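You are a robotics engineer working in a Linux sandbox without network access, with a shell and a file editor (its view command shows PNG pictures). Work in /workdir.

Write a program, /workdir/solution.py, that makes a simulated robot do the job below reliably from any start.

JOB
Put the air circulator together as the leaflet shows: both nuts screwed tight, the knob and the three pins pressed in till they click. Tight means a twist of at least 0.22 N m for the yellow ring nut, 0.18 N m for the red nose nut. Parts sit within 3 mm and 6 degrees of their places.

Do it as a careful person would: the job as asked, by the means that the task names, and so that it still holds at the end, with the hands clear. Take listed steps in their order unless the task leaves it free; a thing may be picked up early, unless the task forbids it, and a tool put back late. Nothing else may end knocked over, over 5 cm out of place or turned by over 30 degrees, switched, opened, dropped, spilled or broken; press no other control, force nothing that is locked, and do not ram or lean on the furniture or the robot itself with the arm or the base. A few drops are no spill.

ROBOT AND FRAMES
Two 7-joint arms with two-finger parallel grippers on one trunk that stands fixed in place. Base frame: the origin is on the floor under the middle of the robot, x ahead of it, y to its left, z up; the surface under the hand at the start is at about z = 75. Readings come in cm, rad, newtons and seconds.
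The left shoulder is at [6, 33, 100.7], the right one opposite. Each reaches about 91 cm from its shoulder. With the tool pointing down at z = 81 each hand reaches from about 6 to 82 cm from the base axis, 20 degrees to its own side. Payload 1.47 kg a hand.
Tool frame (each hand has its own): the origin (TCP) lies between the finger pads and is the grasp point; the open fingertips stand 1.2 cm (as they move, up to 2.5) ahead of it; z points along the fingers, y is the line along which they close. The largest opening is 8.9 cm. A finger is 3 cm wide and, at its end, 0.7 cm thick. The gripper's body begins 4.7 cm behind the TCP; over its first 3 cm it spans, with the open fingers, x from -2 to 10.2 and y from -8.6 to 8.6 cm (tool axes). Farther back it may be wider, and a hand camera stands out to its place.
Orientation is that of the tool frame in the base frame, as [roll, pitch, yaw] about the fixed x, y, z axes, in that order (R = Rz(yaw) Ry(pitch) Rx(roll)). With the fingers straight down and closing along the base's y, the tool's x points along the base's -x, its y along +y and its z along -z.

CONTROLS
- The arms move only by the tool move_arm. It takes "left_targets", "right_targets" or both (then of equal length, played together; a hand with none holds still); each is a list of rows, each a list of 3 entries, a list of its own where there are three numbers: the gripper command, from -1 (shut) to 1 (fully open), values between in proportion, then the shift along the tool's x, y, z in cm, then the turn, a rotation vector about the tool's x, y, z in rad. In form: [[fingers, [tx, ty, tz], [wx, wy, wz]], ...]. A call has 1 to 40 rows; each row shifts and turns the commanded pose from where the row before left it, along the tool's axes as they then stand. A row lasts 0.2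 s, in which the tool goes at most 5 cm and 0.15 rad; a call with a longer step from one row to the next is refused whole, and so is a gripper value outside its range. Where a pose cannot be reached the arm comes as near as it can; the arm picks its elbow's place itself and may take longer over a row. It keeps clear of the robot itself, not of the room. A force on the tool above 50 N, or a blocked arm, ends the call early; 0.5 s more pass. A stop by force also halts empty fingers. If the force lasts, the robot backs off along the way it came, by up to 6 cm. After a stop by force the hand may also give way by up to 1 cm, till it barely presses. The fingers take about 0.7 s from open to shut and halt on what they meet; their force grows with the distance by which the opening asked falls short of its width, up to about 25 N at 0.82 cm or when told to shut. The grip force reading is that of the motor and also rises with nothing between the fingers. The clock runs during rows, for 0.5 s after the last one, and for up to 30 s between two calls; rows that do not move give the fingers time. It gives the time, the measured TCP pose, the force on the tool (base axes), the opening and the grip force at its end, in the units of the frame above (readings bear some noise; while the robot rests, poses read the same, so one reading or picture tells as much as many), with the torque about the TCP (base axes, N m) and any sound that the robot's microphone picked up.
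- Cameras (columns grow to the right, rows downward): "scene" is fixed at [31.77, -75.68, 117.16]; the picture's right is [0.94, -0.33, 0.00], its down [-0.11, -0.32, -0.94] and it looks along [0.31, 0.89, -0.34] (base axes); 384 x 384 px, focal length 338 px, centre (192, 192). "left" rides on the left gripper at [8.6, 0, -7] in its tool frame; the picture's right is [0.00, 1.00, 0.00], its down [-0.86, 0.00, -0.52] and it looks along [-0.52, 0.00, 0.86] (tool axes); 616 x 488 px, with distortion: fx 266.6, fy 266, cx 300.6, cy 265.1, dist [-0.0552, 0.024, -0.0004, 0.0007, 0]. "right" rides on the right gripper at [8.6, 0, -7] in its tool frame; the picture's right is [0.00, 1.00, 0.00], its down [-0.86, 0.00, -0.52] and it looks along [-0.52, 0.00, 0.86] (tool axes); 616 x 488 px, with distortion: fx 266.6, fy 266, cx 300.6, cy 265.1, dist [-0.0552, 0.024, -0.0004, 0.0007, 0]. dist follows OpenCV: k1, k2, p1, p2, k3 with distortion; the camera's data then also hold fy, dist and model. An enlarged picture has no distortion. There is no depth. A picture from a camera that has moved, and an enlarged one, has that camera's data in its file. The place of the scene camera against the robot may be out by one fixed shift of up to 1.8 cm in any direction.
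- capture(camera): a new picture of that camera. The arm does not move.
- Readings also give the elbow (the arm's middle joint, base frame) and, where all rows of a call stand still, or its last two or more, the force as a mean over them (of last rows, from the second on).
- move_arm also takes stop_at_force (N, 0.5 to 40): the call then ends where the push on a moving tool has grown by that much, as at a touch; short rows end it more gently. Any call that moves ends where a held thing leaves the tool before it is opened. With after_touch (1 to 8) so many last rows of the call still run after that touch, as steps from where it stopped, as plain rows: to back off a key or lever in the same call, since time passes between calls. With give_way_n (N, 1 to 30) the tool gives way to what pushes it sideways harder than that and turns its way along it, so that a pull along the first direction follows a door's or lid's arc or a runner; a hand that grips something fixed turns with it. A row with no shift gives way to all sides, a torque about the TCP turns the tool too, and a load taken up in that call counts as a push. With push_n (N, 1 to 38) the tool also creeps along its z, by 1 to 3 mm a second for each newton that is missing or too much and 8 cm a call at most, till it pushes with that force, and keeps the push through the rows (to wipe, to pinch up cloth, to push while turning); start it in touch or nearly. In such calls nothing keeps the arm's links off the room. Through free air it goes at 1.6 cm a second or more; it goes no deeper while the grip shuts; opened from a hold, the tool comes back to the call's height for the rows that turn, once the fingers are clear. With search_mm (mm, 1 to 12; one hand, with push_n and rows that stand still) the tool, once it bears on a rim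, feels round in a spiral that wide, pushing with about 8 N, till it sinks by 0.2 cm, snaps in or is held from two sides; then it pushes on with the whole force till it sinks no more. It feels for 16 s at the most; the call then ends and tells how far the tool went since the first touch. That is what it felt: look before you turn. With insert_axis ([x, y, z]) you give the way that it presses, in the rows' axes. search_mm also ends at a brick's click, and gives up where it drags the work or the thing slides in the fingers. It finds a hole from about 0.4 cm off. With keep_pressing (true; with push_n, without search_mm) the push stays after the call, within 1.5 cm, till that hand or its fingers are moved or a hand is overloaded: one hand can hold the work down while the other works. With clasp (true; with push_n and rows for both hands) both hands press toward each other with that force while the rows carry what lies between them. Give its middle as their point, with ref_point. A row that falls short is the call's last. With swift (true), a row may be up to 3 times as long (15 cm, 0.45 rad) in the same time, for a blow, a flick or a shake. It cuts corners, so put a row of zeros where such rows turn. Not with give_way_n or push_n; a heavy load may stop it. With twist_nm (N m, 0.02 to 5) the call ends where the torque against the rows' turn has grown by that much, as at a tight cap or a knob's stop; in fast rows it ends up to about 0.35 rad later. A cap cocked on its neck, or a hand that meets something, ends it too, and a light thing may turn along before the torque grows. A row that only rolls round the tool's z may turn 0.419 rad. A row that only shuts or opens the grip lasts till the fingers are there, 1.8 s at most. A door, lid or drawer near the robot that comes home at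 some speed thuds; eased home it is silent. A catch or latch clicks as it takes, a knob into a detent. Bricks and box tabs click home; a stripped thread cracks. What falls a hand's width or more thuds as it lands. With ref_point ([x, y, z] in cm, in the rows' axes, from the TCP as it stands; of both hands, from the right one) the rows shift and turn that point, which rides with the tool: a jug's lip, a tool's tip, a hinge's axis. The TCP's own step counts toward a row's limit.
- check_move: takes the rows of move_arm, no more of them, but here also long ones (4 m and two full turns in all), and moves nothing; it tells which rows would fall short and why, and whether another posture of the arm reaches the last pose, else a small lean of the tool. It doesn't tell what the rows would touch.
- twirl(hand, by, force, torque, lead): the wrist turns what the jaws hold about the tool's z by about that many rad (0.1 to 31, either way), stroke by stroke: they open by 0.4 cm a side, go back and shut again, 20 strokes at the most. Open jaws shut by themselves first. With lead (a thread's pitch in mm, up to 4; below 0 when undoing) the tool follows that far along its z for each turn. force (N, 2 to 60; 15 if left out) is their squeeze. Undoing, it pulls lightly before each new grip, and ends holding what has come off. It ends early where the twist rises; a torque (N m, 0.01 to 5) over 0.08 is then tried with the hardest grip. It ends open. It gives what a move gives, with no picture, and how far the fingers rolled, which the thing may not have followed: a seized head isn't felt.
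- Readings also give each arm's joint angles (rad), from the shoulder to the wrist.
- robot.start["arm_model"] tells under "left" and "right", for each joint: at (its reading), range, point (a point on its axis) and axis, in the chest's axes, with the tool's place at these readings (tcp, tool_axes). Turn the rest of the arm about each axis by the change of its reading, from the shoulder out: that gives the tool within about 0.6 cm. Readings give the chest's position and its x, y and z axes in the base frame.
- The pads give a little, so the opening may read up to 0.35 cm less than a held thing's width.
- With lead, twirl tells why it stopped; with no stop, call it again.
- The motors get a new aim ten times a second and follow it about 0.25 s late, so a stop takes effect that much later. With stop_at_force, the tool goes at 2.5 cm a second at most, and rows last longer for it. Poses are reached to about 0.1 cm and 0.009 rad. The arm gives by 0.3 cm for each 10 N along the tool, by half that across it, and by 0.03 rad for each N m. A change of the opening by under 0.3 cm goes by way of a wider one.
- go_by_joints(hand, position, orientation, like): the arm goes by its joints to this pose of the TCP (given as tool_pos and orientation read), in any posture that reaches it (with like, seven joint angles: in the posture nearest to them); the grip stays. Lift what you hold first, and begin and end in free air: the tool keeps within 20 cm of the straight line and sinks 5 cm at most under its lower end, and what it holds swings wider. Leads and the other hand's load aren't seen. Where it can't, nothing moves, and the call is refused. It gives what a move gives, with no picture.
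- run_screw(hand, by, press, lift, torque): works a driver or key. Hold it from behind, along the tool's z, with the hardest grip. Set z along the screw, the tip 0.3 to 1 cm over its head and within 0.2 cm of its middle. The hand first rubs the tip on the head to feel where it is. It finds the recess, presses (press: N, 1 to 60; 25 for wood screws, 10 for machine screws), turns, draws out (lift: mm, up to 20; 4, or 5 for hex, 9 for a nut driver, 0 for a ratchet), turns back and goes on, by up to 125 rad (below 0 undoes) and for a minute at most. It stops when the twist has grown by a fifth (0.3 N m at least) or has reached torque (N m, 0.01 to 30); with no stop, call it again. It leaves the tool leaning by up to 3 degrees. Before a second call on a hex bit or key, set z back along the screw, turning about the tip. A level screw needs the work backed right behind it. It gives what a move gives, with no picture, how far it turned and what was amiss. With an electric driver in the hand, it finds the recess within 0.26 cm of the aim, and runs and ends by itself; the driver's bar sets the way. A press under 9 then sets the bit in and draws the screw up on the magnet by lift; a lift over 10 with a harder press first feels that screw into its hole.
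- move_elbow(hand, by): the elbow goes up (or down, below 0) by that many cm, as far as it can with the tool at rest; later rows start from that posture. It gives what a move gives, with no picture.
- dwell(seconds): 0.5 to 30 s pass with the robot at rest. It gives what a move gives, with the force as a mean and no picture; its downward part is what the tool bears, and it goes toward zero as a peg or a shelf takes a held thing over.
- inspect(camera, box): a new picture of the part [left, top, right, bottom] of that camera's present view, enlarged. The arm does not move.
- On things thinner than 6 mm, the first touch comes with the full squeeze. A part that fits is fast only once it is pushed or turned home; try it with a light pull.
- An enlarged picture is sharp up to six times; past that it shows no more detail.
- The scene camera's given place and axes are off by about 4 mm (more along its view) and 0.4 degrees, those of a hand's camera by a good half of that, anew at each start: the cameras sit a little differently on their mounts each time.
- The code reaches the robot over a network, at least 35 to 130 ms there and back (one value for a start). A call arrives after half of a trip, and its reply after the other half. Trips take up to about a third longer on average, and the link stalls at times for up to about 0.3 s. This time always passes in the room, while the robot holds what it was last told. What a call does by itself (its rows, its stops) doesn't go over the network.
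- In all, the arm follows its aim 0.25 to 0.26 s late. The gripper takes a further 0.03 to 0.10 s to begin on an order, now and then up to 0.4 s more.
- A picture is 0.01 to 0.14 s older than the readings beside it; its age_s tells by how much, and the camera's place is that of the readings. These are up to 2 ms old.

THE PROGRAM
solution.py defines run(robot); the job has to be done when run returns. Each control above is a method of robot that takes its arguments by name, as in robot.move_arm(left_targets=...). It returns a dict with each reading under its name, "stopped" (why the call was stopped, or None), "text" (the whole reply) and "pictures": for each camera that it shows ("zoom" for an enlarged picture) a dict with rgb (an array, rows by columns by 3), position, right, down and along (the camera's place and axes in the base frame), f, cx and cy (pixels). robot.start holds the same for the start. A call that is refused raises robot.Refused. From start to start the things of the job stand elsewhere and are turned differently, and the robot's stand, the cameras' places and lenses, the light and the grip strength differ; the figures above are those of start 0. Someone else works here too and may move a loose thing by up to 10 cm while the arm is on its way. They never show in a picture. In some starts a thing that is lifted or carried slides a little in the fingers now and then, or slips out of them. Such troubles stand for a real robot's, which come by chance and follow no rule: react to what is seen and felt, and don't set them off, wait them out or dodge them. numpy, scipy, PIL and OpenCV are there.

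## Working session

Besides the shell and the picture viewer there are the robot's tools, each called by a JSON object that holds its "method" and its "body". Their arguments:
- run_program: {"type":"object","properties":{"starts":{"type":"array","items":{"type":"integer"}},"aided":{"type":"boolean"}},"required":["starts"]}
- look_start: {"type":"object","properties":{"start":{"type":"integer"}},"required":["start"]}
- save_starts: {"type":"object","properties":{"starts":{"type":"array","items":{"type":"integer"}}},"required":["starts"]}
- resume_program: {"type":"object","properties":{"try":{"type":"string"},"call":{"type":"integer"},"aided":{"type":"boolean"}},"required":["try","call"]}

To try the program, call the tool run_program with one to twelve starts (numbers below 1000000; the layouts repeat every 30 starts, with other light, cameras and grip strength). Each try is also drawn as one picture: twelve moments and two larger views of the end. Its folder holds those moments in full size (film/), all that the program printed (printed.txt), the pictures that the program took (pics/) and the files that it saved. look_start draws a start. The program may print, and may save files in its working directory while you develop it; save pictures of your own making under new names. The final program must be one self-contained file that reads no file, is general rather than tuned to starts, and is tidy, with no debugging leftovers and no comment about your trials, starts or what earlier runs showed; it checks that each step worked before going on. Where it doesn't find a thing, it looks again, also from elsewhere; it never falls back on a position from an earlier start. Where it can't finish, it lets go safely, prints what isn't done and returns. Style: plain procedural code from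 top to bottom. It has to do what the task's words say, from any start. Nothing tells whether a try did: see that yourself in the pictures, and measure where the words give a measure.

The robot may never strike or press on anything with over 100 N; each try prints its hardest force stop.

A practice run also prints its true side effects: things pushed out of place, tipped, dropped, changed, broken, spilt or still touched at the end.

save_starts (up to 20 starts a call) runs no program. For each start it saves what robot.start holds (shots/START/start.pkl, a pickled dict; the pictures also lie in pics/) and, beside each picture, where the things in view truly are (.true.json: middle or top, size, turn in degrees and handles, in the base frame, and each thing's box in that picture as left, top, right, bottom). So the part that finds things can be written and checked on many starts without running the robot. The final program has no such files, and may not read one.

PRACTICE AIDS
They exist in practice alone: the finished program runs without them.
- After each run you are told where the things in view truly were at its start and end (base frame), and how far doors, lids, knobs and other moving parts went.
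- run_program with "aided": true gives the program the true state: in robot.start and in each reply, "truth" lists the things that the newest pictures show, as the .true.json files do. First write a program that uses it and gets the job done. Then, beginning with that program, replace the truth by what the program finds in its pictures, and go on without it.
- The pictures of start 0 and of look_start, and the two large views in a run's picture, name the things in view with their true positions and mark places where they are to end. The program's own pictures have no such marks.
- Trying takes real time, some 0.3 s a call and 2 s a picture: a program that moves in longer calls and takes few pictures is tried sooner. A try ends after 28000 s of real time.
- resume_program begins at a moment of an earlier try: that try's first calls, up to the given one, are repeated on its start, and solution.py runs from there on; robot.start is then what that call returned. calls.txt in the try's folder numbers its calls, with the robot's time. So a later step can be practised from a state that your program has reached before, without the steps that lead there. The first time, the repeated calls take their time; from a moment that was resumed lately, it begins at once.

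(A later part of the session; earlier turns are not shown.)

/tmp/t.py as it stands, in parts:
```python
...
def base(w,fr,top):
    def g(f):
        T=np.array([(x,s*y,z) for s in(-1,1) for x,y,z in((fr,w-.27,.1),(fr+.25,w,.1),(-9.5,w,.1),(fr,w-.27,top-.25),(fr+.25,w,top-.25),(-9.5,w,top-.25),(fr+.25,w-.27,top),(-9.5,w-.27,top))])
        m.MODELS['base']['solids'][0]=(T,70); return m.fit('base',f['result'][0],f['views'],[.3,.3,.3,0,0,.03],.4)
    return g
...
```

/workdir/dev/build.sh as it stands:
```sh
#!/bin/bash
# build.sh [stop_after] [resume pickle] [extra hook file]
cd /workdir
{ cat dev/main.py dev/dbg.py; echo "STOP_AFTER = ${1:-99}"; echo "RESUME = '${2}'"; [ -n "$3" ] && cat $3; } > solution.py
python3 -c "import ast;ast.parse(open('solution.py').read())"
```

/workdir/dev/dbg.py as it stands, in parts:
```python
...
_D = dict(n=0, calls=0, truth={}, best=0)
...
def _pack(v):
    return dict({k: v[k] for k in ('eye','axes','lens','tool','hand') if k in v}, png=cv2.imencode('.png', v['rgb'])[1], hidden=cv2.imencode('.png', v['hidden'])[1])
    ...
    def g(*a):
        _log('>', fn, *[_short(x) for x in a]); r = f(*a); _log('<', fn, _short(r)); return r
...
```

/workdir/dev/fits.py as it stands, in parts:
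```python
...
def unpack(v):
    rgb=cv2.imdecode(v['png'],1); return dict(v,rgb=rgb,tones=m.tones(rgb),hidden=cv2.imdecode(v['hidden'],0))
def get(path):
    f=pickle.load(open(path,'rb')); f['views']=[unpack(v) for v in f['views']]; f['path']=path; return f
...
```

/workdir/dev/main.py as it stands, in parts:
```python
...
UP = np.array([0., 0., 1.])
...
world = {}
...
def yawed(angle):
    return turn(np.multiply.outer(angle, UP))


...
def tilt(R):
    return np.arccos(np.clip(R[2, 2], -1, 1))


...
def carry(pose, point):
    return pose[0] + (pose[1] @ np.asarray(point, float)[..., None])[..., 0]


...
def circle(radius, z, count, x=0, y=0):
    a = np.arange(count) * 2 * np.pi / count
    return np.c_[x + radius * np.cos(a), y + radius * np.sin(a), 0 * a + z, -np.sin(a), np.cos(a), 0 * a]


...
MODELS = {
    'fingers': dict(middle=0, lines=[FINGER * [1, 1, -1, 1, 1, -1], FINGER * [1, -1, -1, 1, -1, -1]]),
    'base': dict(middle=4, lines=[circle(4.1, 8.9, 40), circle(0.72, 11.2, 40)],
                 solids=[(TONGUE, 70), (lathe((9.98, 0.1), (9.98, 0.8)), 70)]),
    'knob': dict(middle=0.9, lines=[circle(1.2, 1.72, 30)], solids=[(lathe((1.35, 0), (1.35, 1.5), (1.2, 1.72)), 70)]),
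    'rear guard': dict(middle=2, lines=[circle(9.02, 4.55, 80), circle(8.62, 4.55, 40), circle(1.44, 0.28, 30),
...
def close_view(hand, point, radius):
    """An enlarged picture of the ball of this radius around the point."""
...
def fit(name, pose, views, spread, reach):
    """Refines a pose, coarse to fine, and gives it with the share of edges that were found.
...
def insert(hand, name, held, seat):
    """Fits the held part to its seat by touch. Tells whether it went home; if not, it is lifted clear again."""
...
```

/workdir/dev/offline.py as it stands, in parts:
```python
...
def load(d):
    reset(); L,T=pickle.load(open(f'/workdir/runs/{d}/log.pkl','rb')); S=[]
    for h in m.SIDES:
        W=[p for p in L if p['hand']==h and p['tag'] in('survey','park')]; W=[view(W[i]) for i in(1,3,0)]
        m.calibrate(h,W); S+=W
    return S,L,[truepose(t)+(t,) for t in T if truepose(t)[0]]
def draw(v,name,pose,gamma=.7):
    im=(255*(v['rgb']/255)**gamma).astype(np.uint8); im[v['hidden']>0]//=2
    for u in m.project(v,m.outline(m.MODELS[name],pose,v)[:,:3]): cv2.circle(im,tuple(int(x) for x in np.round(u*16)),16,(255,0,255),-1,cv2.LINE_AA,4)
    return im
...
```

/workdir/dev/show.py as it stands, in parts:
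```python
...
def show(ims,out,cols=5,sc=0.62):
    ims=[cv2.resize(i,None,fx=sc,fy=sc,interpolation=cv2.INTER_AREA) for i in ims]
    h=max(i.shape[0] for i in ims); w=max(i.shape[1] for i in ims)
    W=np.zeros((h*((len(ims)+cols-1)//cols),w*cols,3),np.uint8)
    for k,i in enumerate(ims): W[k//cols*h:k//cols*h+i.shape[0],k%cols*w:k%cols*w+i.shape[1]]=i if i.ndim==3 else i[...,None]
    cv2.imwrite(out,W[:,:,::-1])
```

View /tmp/a.png

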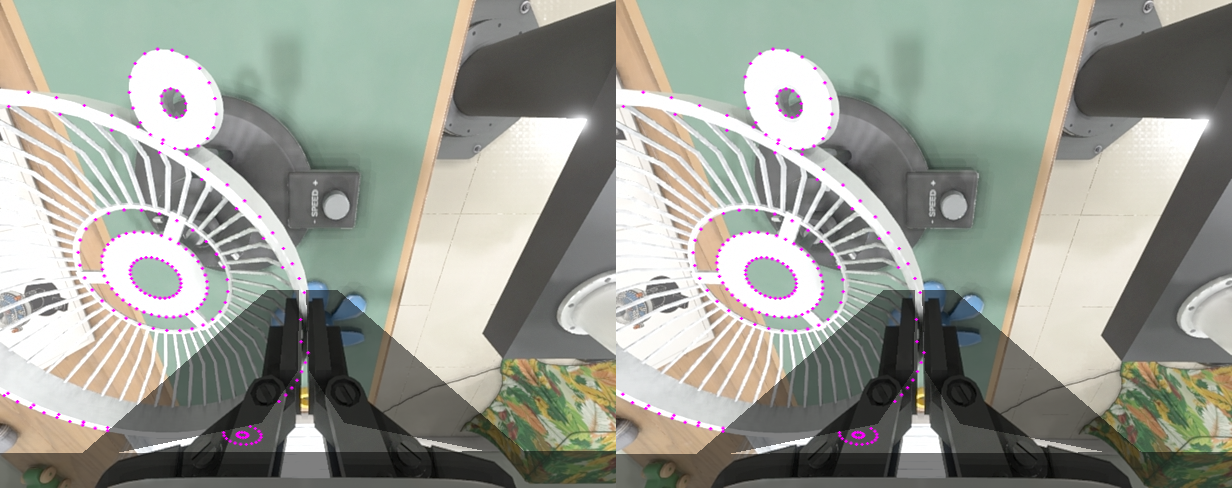

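```bash
cd /workdir && dev/lg 022_start4 60 150 | cut -c1-200
```

```text
 60 143.2 move_ l 31 [35.97 42.06 108.04] F [0.4 -0.1 -0.1] w 8.88 J-0.3,-0.9,-0.4,2.6,0.5,1.1,-1.3 
 62 143.2 chart imp:60/29=1.09 rea:75/41=0.88,86/-24=0.29 fro:81/-26=0.84,88/16=0.28,88/33=0.26 rin:58/51=0.99 nos:51/-2=0.88 pin:63/-21=0.96,51/-8=0.95,62/-33=0.69,62/-31=0.41
 63 149.1 move_ l 17 [75.07 41.29 97.97] F [-0.3 0. 0.9] w 8.88 J-0.1,0.7,-0.1,1.0,0.1,1.3,-0.3 
 65 151.4 move_ l 8 [63.8 42.78 94.23] F [-0.7 0.3 -0.2] w 8.88 J-0.3,0.1,0.1,2.2,1.1,0.2,-1.3 
 66 151.4 fit#8 measure_part rear guard score 0.76 [76.36 41.16 75.89] moved [1.1 -0.31 -0.01] tilt 0.5 yaw 0.4 | err [-0.02 0.15 -0.01] yaw 0 tilt 0
 66 151.4 < find_part [76.36 41.16 75.9]
 66 151.4 plan rear guard L+0 grip [-8.82 0. 5.78] roll -1.7>-1.2 stretch 55>54
 66 151.4 > pick_up left rear guard [76.36 41.16 75.9] [-8.82 0. 5.78]
 67 162.1 move_ l 20 [67.57 41.18 85.19] F [0.1 0.7 0.9] w 2.29 J-0.2,0.6,0.0,1.5,-0.0,1.0,-1.7 
 68 162.1 fit#9 pick_up rear guard score 0.67 [76.58 41.14 75.93] moved [0.21 -0.02 0.03] tilt 0.2 yaw 0.3 | err [0.17 0.14 0.03] yaw 0 tilt 0
 69 163.1 move_ l 1 stop=5 [67.76 41.1 85.17] F [-0.2 -0.8 -0.7] w 2.29 J-0.2,0.6,0.0,1.5,-0.0,1.0,-1.7 
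 70 165.1 move_ l 7 stop=5 [67.78 41.03 81.63] F [0. 0.6 0.1] w 2.29 J-0.2,0.7,0.0,1.5,-0.0,0.9,-1.7 
 71 166.2 move_ l 1 [67.78 41.02 81.61] F [0.2 0. 1.1] w 0.47 J-0.2,0.7,0.0,1.5,-0.0,0.9,-1.7 
 72 167.6 move_ l 4 stop=9 [67.77 41.05 83.06] F [-0.1 -0.4 -0.6] w 0.47 J-0.2,0.7,0.0,1.5,-0.0,1.0,-1.7 
 72 167.6 < pick_up [-0.13 -8.82 5.66]
 72 167.6 > insert left rear guard [-0.13 -8.82 5.66] [69.88 11.28 84.9]
 73 171.4 move_ l 16 [61.07 11.02 98.76] F [-0.2 -0.8 -0.8] w 0.47 J0.2,0.4,0.2,1.4,-0.1,1.3,-1.1 
 74 171.4 fit#10 measure_in_hand rear guard score 0.65 [69.94 11.31 93.15] moved [0.04 0.02 0.02] tilt 0.5 yaw 1.6 | err [0.15 0.11 0.15] yaw 1 tilt 0
 75 174.9 move_ l 13 stop=5 [60.98 11.07 92.43] F [-1.1 0.4 -0.7] w 0.47 J0.2,0.4,0.2,1.6,-0.1,1.1,-1.1 
 76 176.7 move_ l 7 stop=3 [61.05 11.09 90.89] F [-0.1 0.1 -0.5] w 0.47 J0.2,0.5,0.2,1.6,-0.1,1.1,-1.1 STOP6: TOUCH
 77 181.2 move_ l 20 stop=12 [60.97 11.12 98.82] F [-0.4 -0.2 0.] w 0.47 J0.2,0.4,0.2,1.5,-0.1,1.3,-1.1 
 78 182.0 move_ l 1 [60.96 11.16 98.57] F [-0.6 0. -0.8] w 0.47 J0.2,0.4,0.2,1.5,-0.1,1.3,-1.1 
 79 182.0 fit#11 measure_in_hand rear guard score 0.67 [69.81 11.31 92.95] moved [-0.02 -0.01 -0.01] tilt 0.4 yaw 1.1 | err [0.13 0.14 0.25] yaw 1 tilt 1
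 80 185.4 move_ l 13 stop=5 [61.07 11.08 92.38] F [0.3 0.1 0.2] w 0.47 J0.2,0.4,0.2,1.6,-0.1,1.1,-1.1 
 81 186.2 move_ l 1 stop=5 [60.91 11.03 92.5] F [1.2 0.1 -0.2] w 0.47 J0.2,0.4,0.2,1.6,-0.1,1.1,-1.1 
 82 187.0 move_ l 1 stop=5 [61.05 11.13 92.48] F [0.4 -0.6 -0.2] w 0.47 J0.2,0.4,0.2,1.6,-0.1,1.1,-1.1 
 83 187.8 move_ l 1 stop=5 [60.93 11.04 92.43] F [0. 0.2 -0.4] w 0.47 J0.2,0.4,0.2,1.6,-0.1,1.1,-1.1 
 84 188.5 move_ l 1 stop=5 [60.96 11.04 92.41] F [0.1 -0.3 0.8] w 0.47 J0.2,0.4,0.2,1.6,-0.1,1.1,-1.1 
 85 190.3 move_ l 7 stop=3 [61.05 11.08 90.83] F [-0.8 0.7 0.5] w 0.47 J0.2,0.5,0.2,1.6,-0.1,1.1,-1.1 STOP6: TOUCH
 86 194.9 move_ l 20 stop=12 [60.97 11.09 98.57] F [0.2 -0.7 -1.5] w 0.47 J0.2,0.4,0.2,1.5,-0.1,1.3,-1.1 
 87 195.6 move_ l 1 [60.99 11.17 98.71] F [-0.6 0.4 -0.1] w 0.47 J0.2,0.4,0.2,1.5,-0.1,1.3,-1.1 
 88 195.6 fit#12 measure_in_hand rear guard score 0.67 [69.9 11.36 93.15] moved [0.02 0.03 0.02] tilt 0.2 yaw 1.1 | err [0.09 0.08 0.25] yaw 1 tilt 1
 89 199.1 move_ l 13 stop=5 [61.14 10.96 92.6] F [-0.3 0.2 -0.3] w 0.47 J0.2,0.5,0.2,1.6,-0.1,1.1,-1.1 
 90 199.9 move_ l 1 stop=5 [61.17 11.04 92.39] F [0.1 0.2 -1.] w 0.47 J0.2,0.5,0.2,1.6,-0.1,1.1,-1.1 
 91 201.0 move_ l 7 stop=3 [61.12 11.03 91.95] F [0.1 0.4 -1.] w 0.47 J0.2,0.5,0.2,1.6,-0.1,1.1,-1.1 STOP3: TOUCH
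 92 205.0 move_ l 17 stop=12 [61.13 11.11 98.71] F [0.1 -0.1 0.4] w 0.47 J0.2,0.4,0.2,1.4,-0.1,1.3,-1.1 
 92 205.0 < insert False
 92 205.0 > set_down left rear guard [-0.13 -8.82 5.66] [78.25 42.5 75.9]
 93 209.4 move_ l 14 [70.58 37.89 84.59] F [0.2 0. -0.6] w 0.47 J-0.1,0.7,0.0,1.3,-0.0,1.1,-1.1 
 94 209.4 fit#13 measure_in_hand rear guard score 0.64 [78.17 42.42 78.89] moved [0.01 0.02 -0.04] tilt 0.5 yaw 30.6 | err [0.04 0.16 0.09] yaw 30 tilt 0
 95 211.2 move_ l 5 stop=5 [70.65 38.08 82.09] F [-0.3 -0.9 -1.5] w 0.47 J-0.1,0.8,0.0,1.4,-0.0,1.0,-1.1 
 96 212.5 move_ l 6 stop=2 [70.65 38.11 81.57] F [0.3 1.5 0.3] w 0.47 J-0.1,0.8,0.0,1.4,-0.0,1.0,-1.1 STOP4: TOUCH
 97 213.7 move_ l 1 [70.64 38.12 81.57] F [-0.5 -0.5 0.3] w 2.3 J-0.1,0.8,0.0,1.4,-0.0,1.0,-1.1 
 98 217.2 move_ l 11 stop=12 [70.57 38.14 85.41] F [-0.3 -0.6 0.] w 2.3 J-0.1,0.7,0.0,1.3,-0.0,1.1,-1.1 
 98 217.2 < set_down None
 98 217.2 > inspect_seat rear guard 0 True
 99 223.8 move_ l 28 [62.65 5.57 99.62] F [0.2 0.5 0.4] w 8.88 J0.9,0.4,-0.2,1.6,-0.7,1.1,1.7 
 101 231.6 move_ l 35 [69.8 20.64 99.57] F [-0.7 -0.2 -0.3] w 8.88 J-0.3,0.7,0.3,1.2,0.6,1.3,-1.7 
 102 231.6 fit#14 inspect_seat rear guard score 0.10 [69.89 11.27 84.76] moved [0.01 -0.02 -0.14] tilt 0.5 yaw 1.0 | err [-8.38 -31.19 8.86] yaw 30 tilt 0
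 102 231.6 > look_at_fan
 103 239.9 move_ l 35 [58.21 4.71 96.32] F [0.2 -0.4 -0.2] w 8.88 J0.8,0.3,-0.1,1.8,-0.8,1.0,1.8 
 105 247.6 move_ l 35 [66.46 21.58 96.21] F [0.5 -0.3 -0.2] w 8.88 J-0.3,0.5,0.3,1.5,0.7,1.3,-1.9 
 106 247.6 fit#15 track_fan base score 0.62 [69.89 11.23 75.8] moved [0.01 -0.05 -0.1] tilt 0.0 yaw 1.0 | err [-0.01 -0.01 -0.1] yaw 1 tilt 0
 106 247.6 < look_at_fan ..
 106 247.6 < inspect_seat (None, False)
 106 247.6 > find_part rear guard [69.89 11.23 84.9] 1
 107 252.8 move_ l 16 [35.96 41.97 108.11] F [1. -0.1 0.3] w 8.88 J-0.7,-0.9,-0.1,2.6,0.7,1.3,-1.5 
 108 254.2 go_by l 0 [35.98 41.94 107.99] F [0. -0.1 0.8] w 8.88 J-0.1,-1.0,-0.5,2.7,0.3,1.0,-1.1 
 110 254.2 chart imp:60/29=1.10 rea:77/43=0.80,86/-24=0.39,90/9=0.16 fro:81/-26=0.86,87/30=0.28,88/8=0.27 rin:58/51=0.98 nos:51/-2=0.86 pin:63/-21=0.94,51/-8=0.93,62/-33=0.71,62/-31=0.42
 111 260.0 move_ l 17 [73.93 43.26 97.69] F [-0.5 0. 0.1] w 8.88 J0.1,0.6,-0.4,1.4,0.4,1.0,-0.5 
 113 263.3 move_ l 10 [63.43 40.94 92.37] F [-0.8 -0.3 0.4] w 8.88 J-0.9,0.4,1.0,2.4,0.7,-0.5,-0.8 
 114 263.3 fit#16 measure_part rear guard score 0.80 [78.23 42.51 75.88] moved [1.1 -0.44 -0.02] tilt 0.4 yaw 30.3 | err [-0. 0.05 -0.02] yaw 30 tilt 0
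 114 263.3 < find_part [78.23 42.51 75.9]
 114 263.3 plan rear guard L+0 grip [-8.82 0. 5.78] roll -1.1>-1.2 stretch 57>54
 114 263.3 > pick_up left rear guard [78.23 42.51 75.9] [-8.82 0. 5.78]
 115 274.8 move_ l 19 [70.69 38.07 85.2] F [0.8 -0.6 0.1] w 2.28 J0.2,0.8,-0.4,1.3,0.3,1.1,-1.3 
 116 274.8 fit#17 pick_up rear guard score 0.14 [78.29 42.55 75.9] moved [0.06 0.04 -0.] tilt 0.0 yaw 30.2 | err [3.77 5.95 -0.] yaw 27 tilt 0
 116 274.8 < pick_up None
 116 274.8 > inspect_seat rear guard 0 True
 117 282.4 move_ l 30 [64.26 3.59 99.49] F [-0.1 -0.1 0.] w 8.86 J1.4,1.0,-1.2,1.2,0.1,1.2,1.4 
 119 290.1 move_ l 35 [67.54 20.32 99.53] F [0. 0.5 -0.3] w 8.86 J0.3,0.4,-0.4,1.6,1.0,1.2,-1.8 
 120 290.1 fit#18 inspect_seat rear guard score 0.12 [69.8 11.21 84.72] moved [-0.09 -0.02 -0.18] tilt 1.0 yaw 0.7 | err [-4.7 -25.42 8.82] yaw 27 tilt 0
 120 290.1 > look_at_fan
 121 298.2 move_ l 35 [60.08 2.83 96.4] F [-0.8 -0.2 0.] w 8.86 J1.5,0.9,-1.1,1.5,-0.0,1.1,1.5 
 123 305.9 move_ l 35 [63.93 21.39 96.27] F [0. 0.5 0.5] w 8.86 J0.4,0.3,-0.5,1.8,1.0,1.2,-1.9 
 124 305.9 fit#19 track_fan base score 0.63 [69.88 11.21 75.81] moved [-0.01 -0.02 -0.09] tilt 0.0 yaw 1.0 | err [-0.02 -0.03 -0.09] yaw 1 tilt 0
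 124 305.9 < look_at_fan ..
 124 305.9 < inspect_seat (None, False)
 124 305.9 > find_part rear guard [69.88 11.21 84.9] 2
 125 310.6 move_ l 16 [36.03 42.04 107.95] F [-0.9 -0.7 -0.3] w 8.86 J-0.1,-1.0,-0.5,2.6,0.4,1.0,-1.2 
 127 310.6 chart imp:60/29=1.09 rea:74/37=0.87,86/-24=0.30 fro:81/-26=0.83,87/23=0.29,89/8=0.26 rin:58/51=0.99 nos:51/-2=0.88 pin:51/-8=0.95,63/-21=0.93,62/-33=0.66,62/-31=0.42
 128 315.5 move_ l 15 [62.11 36.38 94.2] F [0.8 -1.3 -0.4] w 8.86 J-0.1,0.1,0.0,2.4,0.0,-0.1,-0.0 
 130 317.8 move_ l 8 [73.3 37.03 97.88] F [0.8 0.6 -0.1] w 8.86 J-0.1,0.6,-0.0,1.2,-0.0,1.2,0.0 
 131 317.8 fit#20 measure_part rear guard score 0.72 [74.43 36.71 75.88] moved [0.91 -0.42 -0.02] tilt 0.5 yaw 27.9 | err [-0.08 0.1 -0.02] yaw 27 tilt 0
 131 317.8 < find_part [74.43 36.71 75.9]
 131 317.8 plan rear guard L+15 grip [4.8 7.41 6.09] roll -0.2>-0.3 stretch 57>58
 131 317.8 > pick_up left rear guard [74.43 36.71 75.9] [4.8 7.41 6.09]
 132 325.7 move_ l 10 [75.16 45.43 85.54] F [-0.3 0. 0.5] w 2.25 J-0.2,0.7,0.0,1.4,0.1,0.8,-0.3 
 133 325.7 fit#21 pick_up rear guard score 0.76 [74.62 36.75 75.9] moved [0.19 0.04 -0.] tilt 0.2 yaw 27.8 | err [0.1 0.14 -0.] yaw 27 tilt 0
 134 326.8 move_ l 1 stop=5 [75.43 45.55 85.43] F [-0.6 -0.6 0.] w 2.25 J-0.2,0.7,0.0,1.4,0.1,0.8,-0.3 
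 135 328.9 move_ l 7 stop=5 [75.47 45.61 82.15] F [-0.2 -0.8 -0.2] w 2.25 J-0.2,0.8,0.0,1.4,0.1,0.7,-0.3 
 136 329.6 move_ l 1 stop=5 [75.43 45.48 81.87] F [-1.2 0.2 -0.2] w 2.25 J-0.2,0.8,0.0,1.4,0.1,0.7,-0.3 
 137 330.8 move_ l 1 [75.5 45.54 81.98] F [0.6 0. 1.6] w 0.23 J-0.2,0.8,0.0,1.4,0.1,0.7,-0.3 
 138 332.2 move_ l 4 stop=9 [75.4 45.57 83.38] F [-0.1 -0.6 -1.2] w 0.23 J-0.2,0.8,0.0,1.4,0.1,0.7,-0.3 
 138 332.2 < pick_up [-2.11 8.82 5.72]
 138 332.2 > insert left rear guard [-2.11 8.82 5.72] [69.88 11.21 84.9]
 139 336.0 move_ l 16 [74.54 18.55 99.12] F [1. 0. -0.5] w 0.23 J0.1,0.6,0.2,1.2,-0.0,1.1,-0.3 
 140 336.0 fit#22 measure_in_hand rear guard score 0.18 [69.63 11.29 93.25] moved [-0.11 0.16 0.2] tilt 1.4 yaw 1.1 | err [-0.84 0.55 1.25] yaw 6 tilt 2
 140 336.0 fit#23 measure_in_hand rear guard score 0.73 [70.63 11.01 92.58] moved [0.89 -0.12 -0.47] tilt 3.1 yaw 6.2 | err [0.08 0.11 0.58] yaw 6 tilt 2
 141 339.6 move_ l 13 stop=5 [74.68 18.61 92.92] F [0.5 0.4 0.] w 0.23 J0.0,0.7,0.2,1.3,0.0,1.0,-0.4 
 142 340.5 move_ l 1 stop=5 [74.6 18.66 92.98] F [-0.4 -0.1 -0.4] w 0.23 J0.0,0.7,0.2,1.3,0.0,1.0,-0.4 
 143 342.7 move_ l 7 stop=3 [74.71 18.78 90.72] F [1.5 1.7 -0.2] w 0.23 J0.0,0.7,0.2,1.3,0.0,0.9,-0.4 STOP7: TOUCH
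 143 342.7 < insert True
 144 343.7 move_ l 1 [74.65 18.69 90.72] F [0.7 0. -0.3] w 1.39 J0.0,0.7,0.2,1.3,0.0,0.9,-0.4 
 145 348.4 move_ l 21 stop=12 [74.62 18.74 98.97] F [0.4 -0.4 0.2] w 1.39 J0.0,0.7,0.2,1.1,0.0,1.1,-0.4 
 145 348.4 > inspect_seat rear guard 0 True
 146 354.0 move_ l 22 [62.62 5.4 99.53] F [1. 0.4 0.4] w 8.85 J0.8,0.4,-0.2,1.6,-0.8,1.1,1.7 
 148 361.7 move_ l 35 [69.72 20.6 99.39] F [-0.1 0.8 0.] w 8.85 J-0.3,0.7,0.4,1.3,0.5,1.3,-1.7 
 149 361.7 fit#24 inspect_seat rear guard score 0.79 [69.81 11.18 84.9] moved [-0.07 -0.03 0.] tilt 0.1 yaw 0.6 | err [0.11 -0.03 0.] yaw 0 tilt 0
 149 361.7 < inspect_seat ([69.81 11.18 84.9], True)
 149 361.7 ===== rear ok L+15 x3
 149 361.7 ===== ring nut 0
 149 361.7 > find_part ring nut [69.81 11.18 85.9] 0
 150 366.1 move_ l 16 [35.97 41.91 107.92] F [0.5 0. -0.4] w 8.85 J-0.8,-0.8,-0.0,2.6,0.8,1.3,-1.6 
```

```bash
cd /workdir && cat > /tmp/hook1.py <<'EOF'

_feel = feel
def feel(hand, shift, force):
    if force == 3 and not _D.get('shot'):
        _D['shot'] = 1
        for r, z in ((2.5, 11.2), (5, 10)):
            v = close_view(hand, carry(world['base'], z * UP), r)
            pickle.dump(dict(view=_pack(v), base=world['base'], truth=_D['truth']), open('entry_%g.pkl' % r, 'wb'))
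            cv2.imwrite('entry_%g.png' % r, v['rgb'][..., ::-1])
        raise SystemExit
    return _feel(hand, shift, force)
_run = run
def run(robot):
    try: _run(robot)
    except SystemExit: pass
EOF
dev/build.sh 2 /workdir/runs/022_start9/world_49.pkl /tmp/hook1.py; python3 dev/fits.py -z 022_start9 35 1; cat dev/offline.py
```

```text
import sys; sys.path.insert(0,'/workdir/dev')
import numpy as np, pickle, time, cv2
import main as m
from main import world
from show import show
np.set_printoptions(precision=2,suppress=True,linewidth=200)
RUNS=['018_start%d'%s for s in(0,7,13,14)]+['017_start%d'%s for s in(1,6,9,12)]
KEY={'speed knob':'knob','nose':'nose nut','ring nut':'ring nut','push pin':'pin','impeller':'impeller','rear':'rear guard','black front':'front guard','circulator base':'base'}
def truepose(t):
    k=[v for n,v in KEY.items() if n in t['name']]
    if not k or 'foot_top_z' not in t: return None,None
    k=k[0]; a=np.radians(t['yaw']+90); off={'rear guard':1.1,'front guard':1.1,'impeller':.45,'base':-2.4}.get(k,0)
    return k,(np.array([t['centre'][0]-off*np.cos(a),t['centre'][1]-off*np.sin(a),t['foot_top_z'][0]]),m.yawed(a))
def reset():
    world.clear(); world.update({'chance':np.random.default_rng(0),'shoulders':{'left':np.array([6,33,100.7]),'right':np.array([6,-33,100.7])},
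      'fingers':dict.fromkeys(m.SIDES,1.),'mount error':dict.fromkeys(m.SIDES,m.ZERO),'cameras':{},'green':{},'level':75.9,'loose':[],'fitted':[],'to do':list(m.STEPS),'readings':{}})
def view(p):
    h=p['hand']; world['readings'].update({h+'_tool_pos':p['tool'][0],h+'_orientation':m.Rotation.from_matrix(p['tool'][1]).as_euler('xyz'),h+'_grip_width':p['w']})
    v=m.make_view(h,p); v['tag']=p['tag']; v['full']='dist' in p; return v
def load(d):
    reset(); L,T=pickle.load(open(f'/workdir/runs/{d}/log.pkl','rb')); S=[]
    for h in m.SIDES:
        W=[p for p in L if p['hand']==h and p['tag'] in('survey','park')]; W=[view(W[i]) for i in(1,3,0)]
        m.calibrate(h,W); S+=W
    return S,L,[truepose(t)+(t,) for t in T if truepose(t)[0]]
def draw(v,name,pose,gamma=.7):
    im=(255*(v['rgb']/255)**gamma).astype(np.uint8); im[v['hidden']>0]//=2
    for u in m.project(v,m.outline(m.MODELS[name],pose,v)[:,:3]): cv2.circle(im,tuple(int(x) for x in np.round(u*16)),16,(255,0,255),-1,cv2.LINE_AA,4)
    return im
if __name__=='__main__':
    ims=[]
    PAL=np.array([(60,140,80),(150,100,60),(240,200,120),(200,190,170),(255,255,255),(0,0,0),(0,80,255),(255,0,0),(255,130,0),(255,255,0)])
    for d in RUNS:
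        S,L,T=load(d); t0=time.time()
        m.chart_room(S); b=m.chart_base(S); world['base']=b; tb=[p for k,p,_ in T if k=='base'][0]
        print(d,world['mount error']['left'],world['mount error']['right'],'base',b[0]-tb[0],round(np.degrees(m.heading(b[1]))))
        for views in ([S] if d[2]=='7' else [S,S[2::3]]):
            pl=m.chart_parts(views); o='   '
            for k,ps in pl.items():
                tr=[p[0] for n,p,_ in T if n==k]
                o+=k[:3]+':'+','.join('%.2f(%.1f)'%(s,min(np.linalg.norm((p-t)[:2]) for t in tr)) if i<len(tr) else '%.2f'%s for i,(p,s) in enumerate(ps))+' '
            print(o,round(time.time()-t0,1))
        c=m.chart(S,1.5); im=np.tensordot(np.stack([c[k] for k in m.COLOURS],-1),PAL,1); im[~world['zone']]*=.6
        a=world['areas']; im[a[3][0]==0]=im[a[3][0]==0]*.5+(100,0,100); im[a[2][0]==0]=(0,255,255)
        ims.append(im[::-1,::-1].astype(np.uint8))
        pickle.dump(({k:world[k] for k in('areas','mat','zone')},T),open(f'/tmp/room_{d}.pkl','wb'))
    show(ims,'/tmp/a.png',3,.85)
```

{"method": "resume_program", "body": {"try": "022_start9", "call": 49, "aided": true}}

```text
start 9: the program ran to its end; ended at 136 s after 22 calls; force stops 0; side effects: rear guard is still touched; picture: runs/023_start9/film.png
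truly, at the start (base frame, cm): air circulator base middle [59.3, 15.7, 83.6], turned -90.0 degrees; white rear guard middle [67.4, 45.7, 78.2], turned -90.0 degrees; blue impeller middle [50.7, 34.8, 77.4], turned -90.0 degrees; black front guard middle [63.3, -21.2, 78.6], turned 88.0 degrees; grey speed knob middle [44.3, -5.3, 76.8], turned 99.0 degrees; yellow ring nut middle [52.2, 54.1, 76.6], turned 61.0 degrees; red nose nut middle [48.3, -26.2, 76.9], turned 123.0 degrees; orange push pin middle [44.0, -25.1, 77.2], turned -72.0 degrees; orange push pin middle [45.5, -18.2, 77.2], turned 83.0 degrees; orange push pin middle [61.9, -4.4, 77.2], turned 64.0 degrees; green work board middle [58.7, 15.7, 76.0], turned -90.0 degrees
truly, at the end (base frame, cm): air circulator base middle [59.3, 15.7, 83.6], turned -90.0 degrees; white rear guard middle [61.3, 14.6, 89.3], turned 149.0 degrees; blue impeller middle [50.7, 34.8, 77.4], turned -90.0 degrees; black front guard middle [63.3, -21.2, 78.6], turned 88.0 degrees; grey speed knob middle [49.5, 15.8, 78.8], turned 101.0 degrees; yellow ring nut middle [52.2, 54.1, 76.6], turned 61.0 degrees; red nose nut middle [48.3, -26.2, 76.9], turned 123.0 degrees; orange push pin middle [44.0, -25.1, 77.2], turned -72.0 degrees; orange push pin middle [45.5, -18.2, 77.2], turned 83.0 degrees; orange push pin middle [61.9, -4.4, 77.2], turned 64.0 degrees; green work board middle [58.7, 15.7, 76.0], turned -90.0 degrees; air circulator leaflet middle [94.1, 17.5, 88.3], turned -98.0 degrees
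truly, parts that move: base tier left door turns from 0 (shut) to 150 (open) degrees: 0 at the start, 0 to 0 on the way, 0 at the end; base tier door frame turns from 0 (shut) to 90 (open) degrees: 90 at the start, 90 to 90 on the way, 90 at the end; base tier right door turns from 0 (shut) to 150 (open) degrees: 0 at the start, 0 to 0 on the way, 0 at the end; base tier front snap bead slides from 0 (shut) to 4 (open) mm: 0 at the start, 0 to 0 on the way, 0 at the end
```

```bash
cd /workdir && cp /tmp/a.png /tmp/b.png && python3 -c "
import cv2,numpy as np
a=[cv2.imread('runs/023_start9/entry_%s.png'%r) for r in ('2.5','5')]
cv2.imwrite('/tmp/a.png',np.hstack(a))"
```

```text
(no output)
```

View /tmp/a.png

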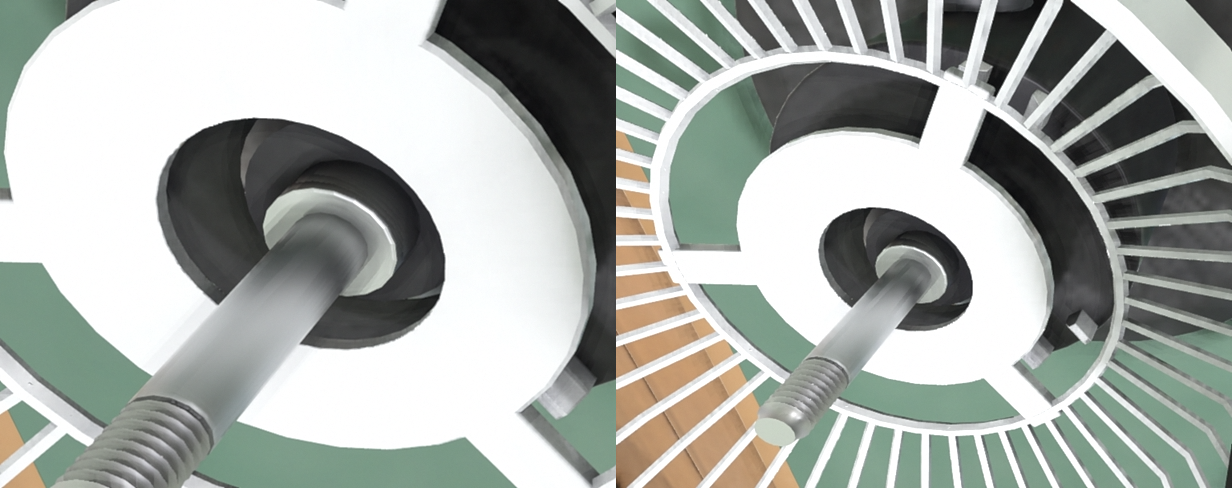

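View /tmp/b.png

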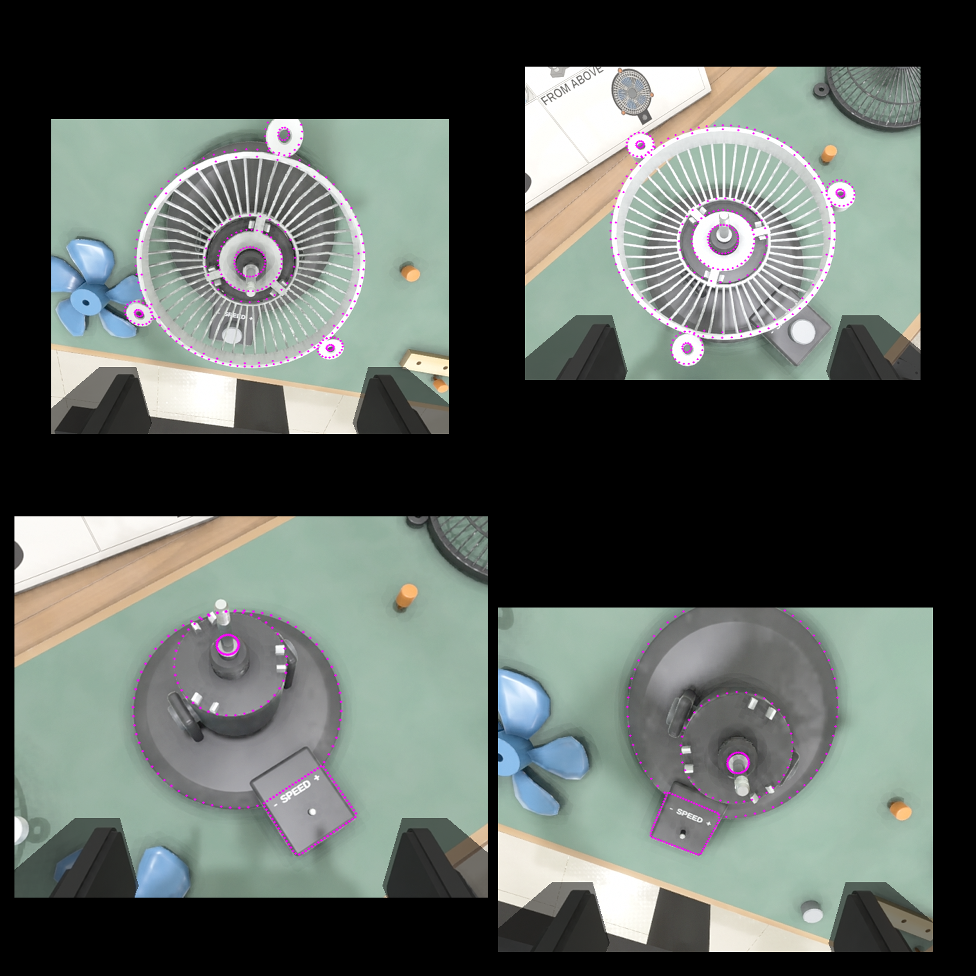

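```bash
cd /workdir && cat > /tmp/t1.py <<'EOF'
import sys; sys.path.insert(0,'/workdir/dev')
from fits import *
m.MODELS['collar']=dict(middle=11.2, lines=[m.circle(0.72,11.2,60)])
ims=[]
for r in ('2.5','5'):
    d=pickle.load(open('runs/023_start9/entry_%s.pkl'%r,'rb')); v=unpack(d['view']); base=d['base']
    T={t[0]:t for t in d['truth']}; print(T['base'],T['rear guard'],base[0])
    (c,_),s=m.fit('collar',base,[v],[.2,.2,0,0,0,0],.5); print('collar',c,s,c-base[0])
    g0=(np.r_[base[0][:2],75.9+10.95],m.yawed(np.radians(-120.3)))
    for sp in (0.001,.15):
        g,s=m.fit('rear guard',g0,[v],[.15,.15,sp,.01,.01,.01],.5); print('guard',g[0],s,np.degrees(m.tilt(g[1])),'rel',(g[0]-c)[:2],'true rel',(T['rear guard'][1]-T['base'][1]))
    im=draw(v,'rear guard',g); im2=draw(v,'collar',(c,base[1])); ims.append(np.minimum(im,im2))
show(ims,'/tmp/a.png',2,1)
EOF
python3 /tmp/t1.py
```

```text
('base', array([61.7, 15.7, 75.9]), 0.0, 0) ('rear guard', array([61.87, 15.54, 86.9 ]), 239.0, 0) [61.7  15.77 75.9 ]
collar [61.6 15.8 75.9] 0.5456050179724072 [-0.1   0.03  0.  ]
guard [61.79 15.7  86.85] 0.5948684728863035 0.16987000586964923 rel [ 0.19 -0.1 ] true rel [ 0.17 -0.16 11.  ]
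guard [61.77 15.68 86.88] 0.6032296202884426 0.30380846054899124 rel [ 0.17 -0.11] true rel [ 0.17 -0.16 11.  ]
('base', array([61.7, 15.7, 75.9]), 0.0, 0) ('rear guard', array([61.87, 15.54, 86.9 ]), 239.0, 0) [61.7  15.77 75.9 ]
collar [61.59 15.81 75.9 ] 0.5792594933754752 [-0.11  0.04  0.  ]
guard [61.78 15.69 86.85] 0.5267404310545915 0.1254072932868699 rel [ 0.19 -0.11] true rel [ 0.17 -0.16 11.  ]
guard [61.75 15.66 86.89] 0.5444221717226978 0.38989742051153736 rel [ 0.16 -0.14] true rel [ 0.17 -0.16 11.  ]
```

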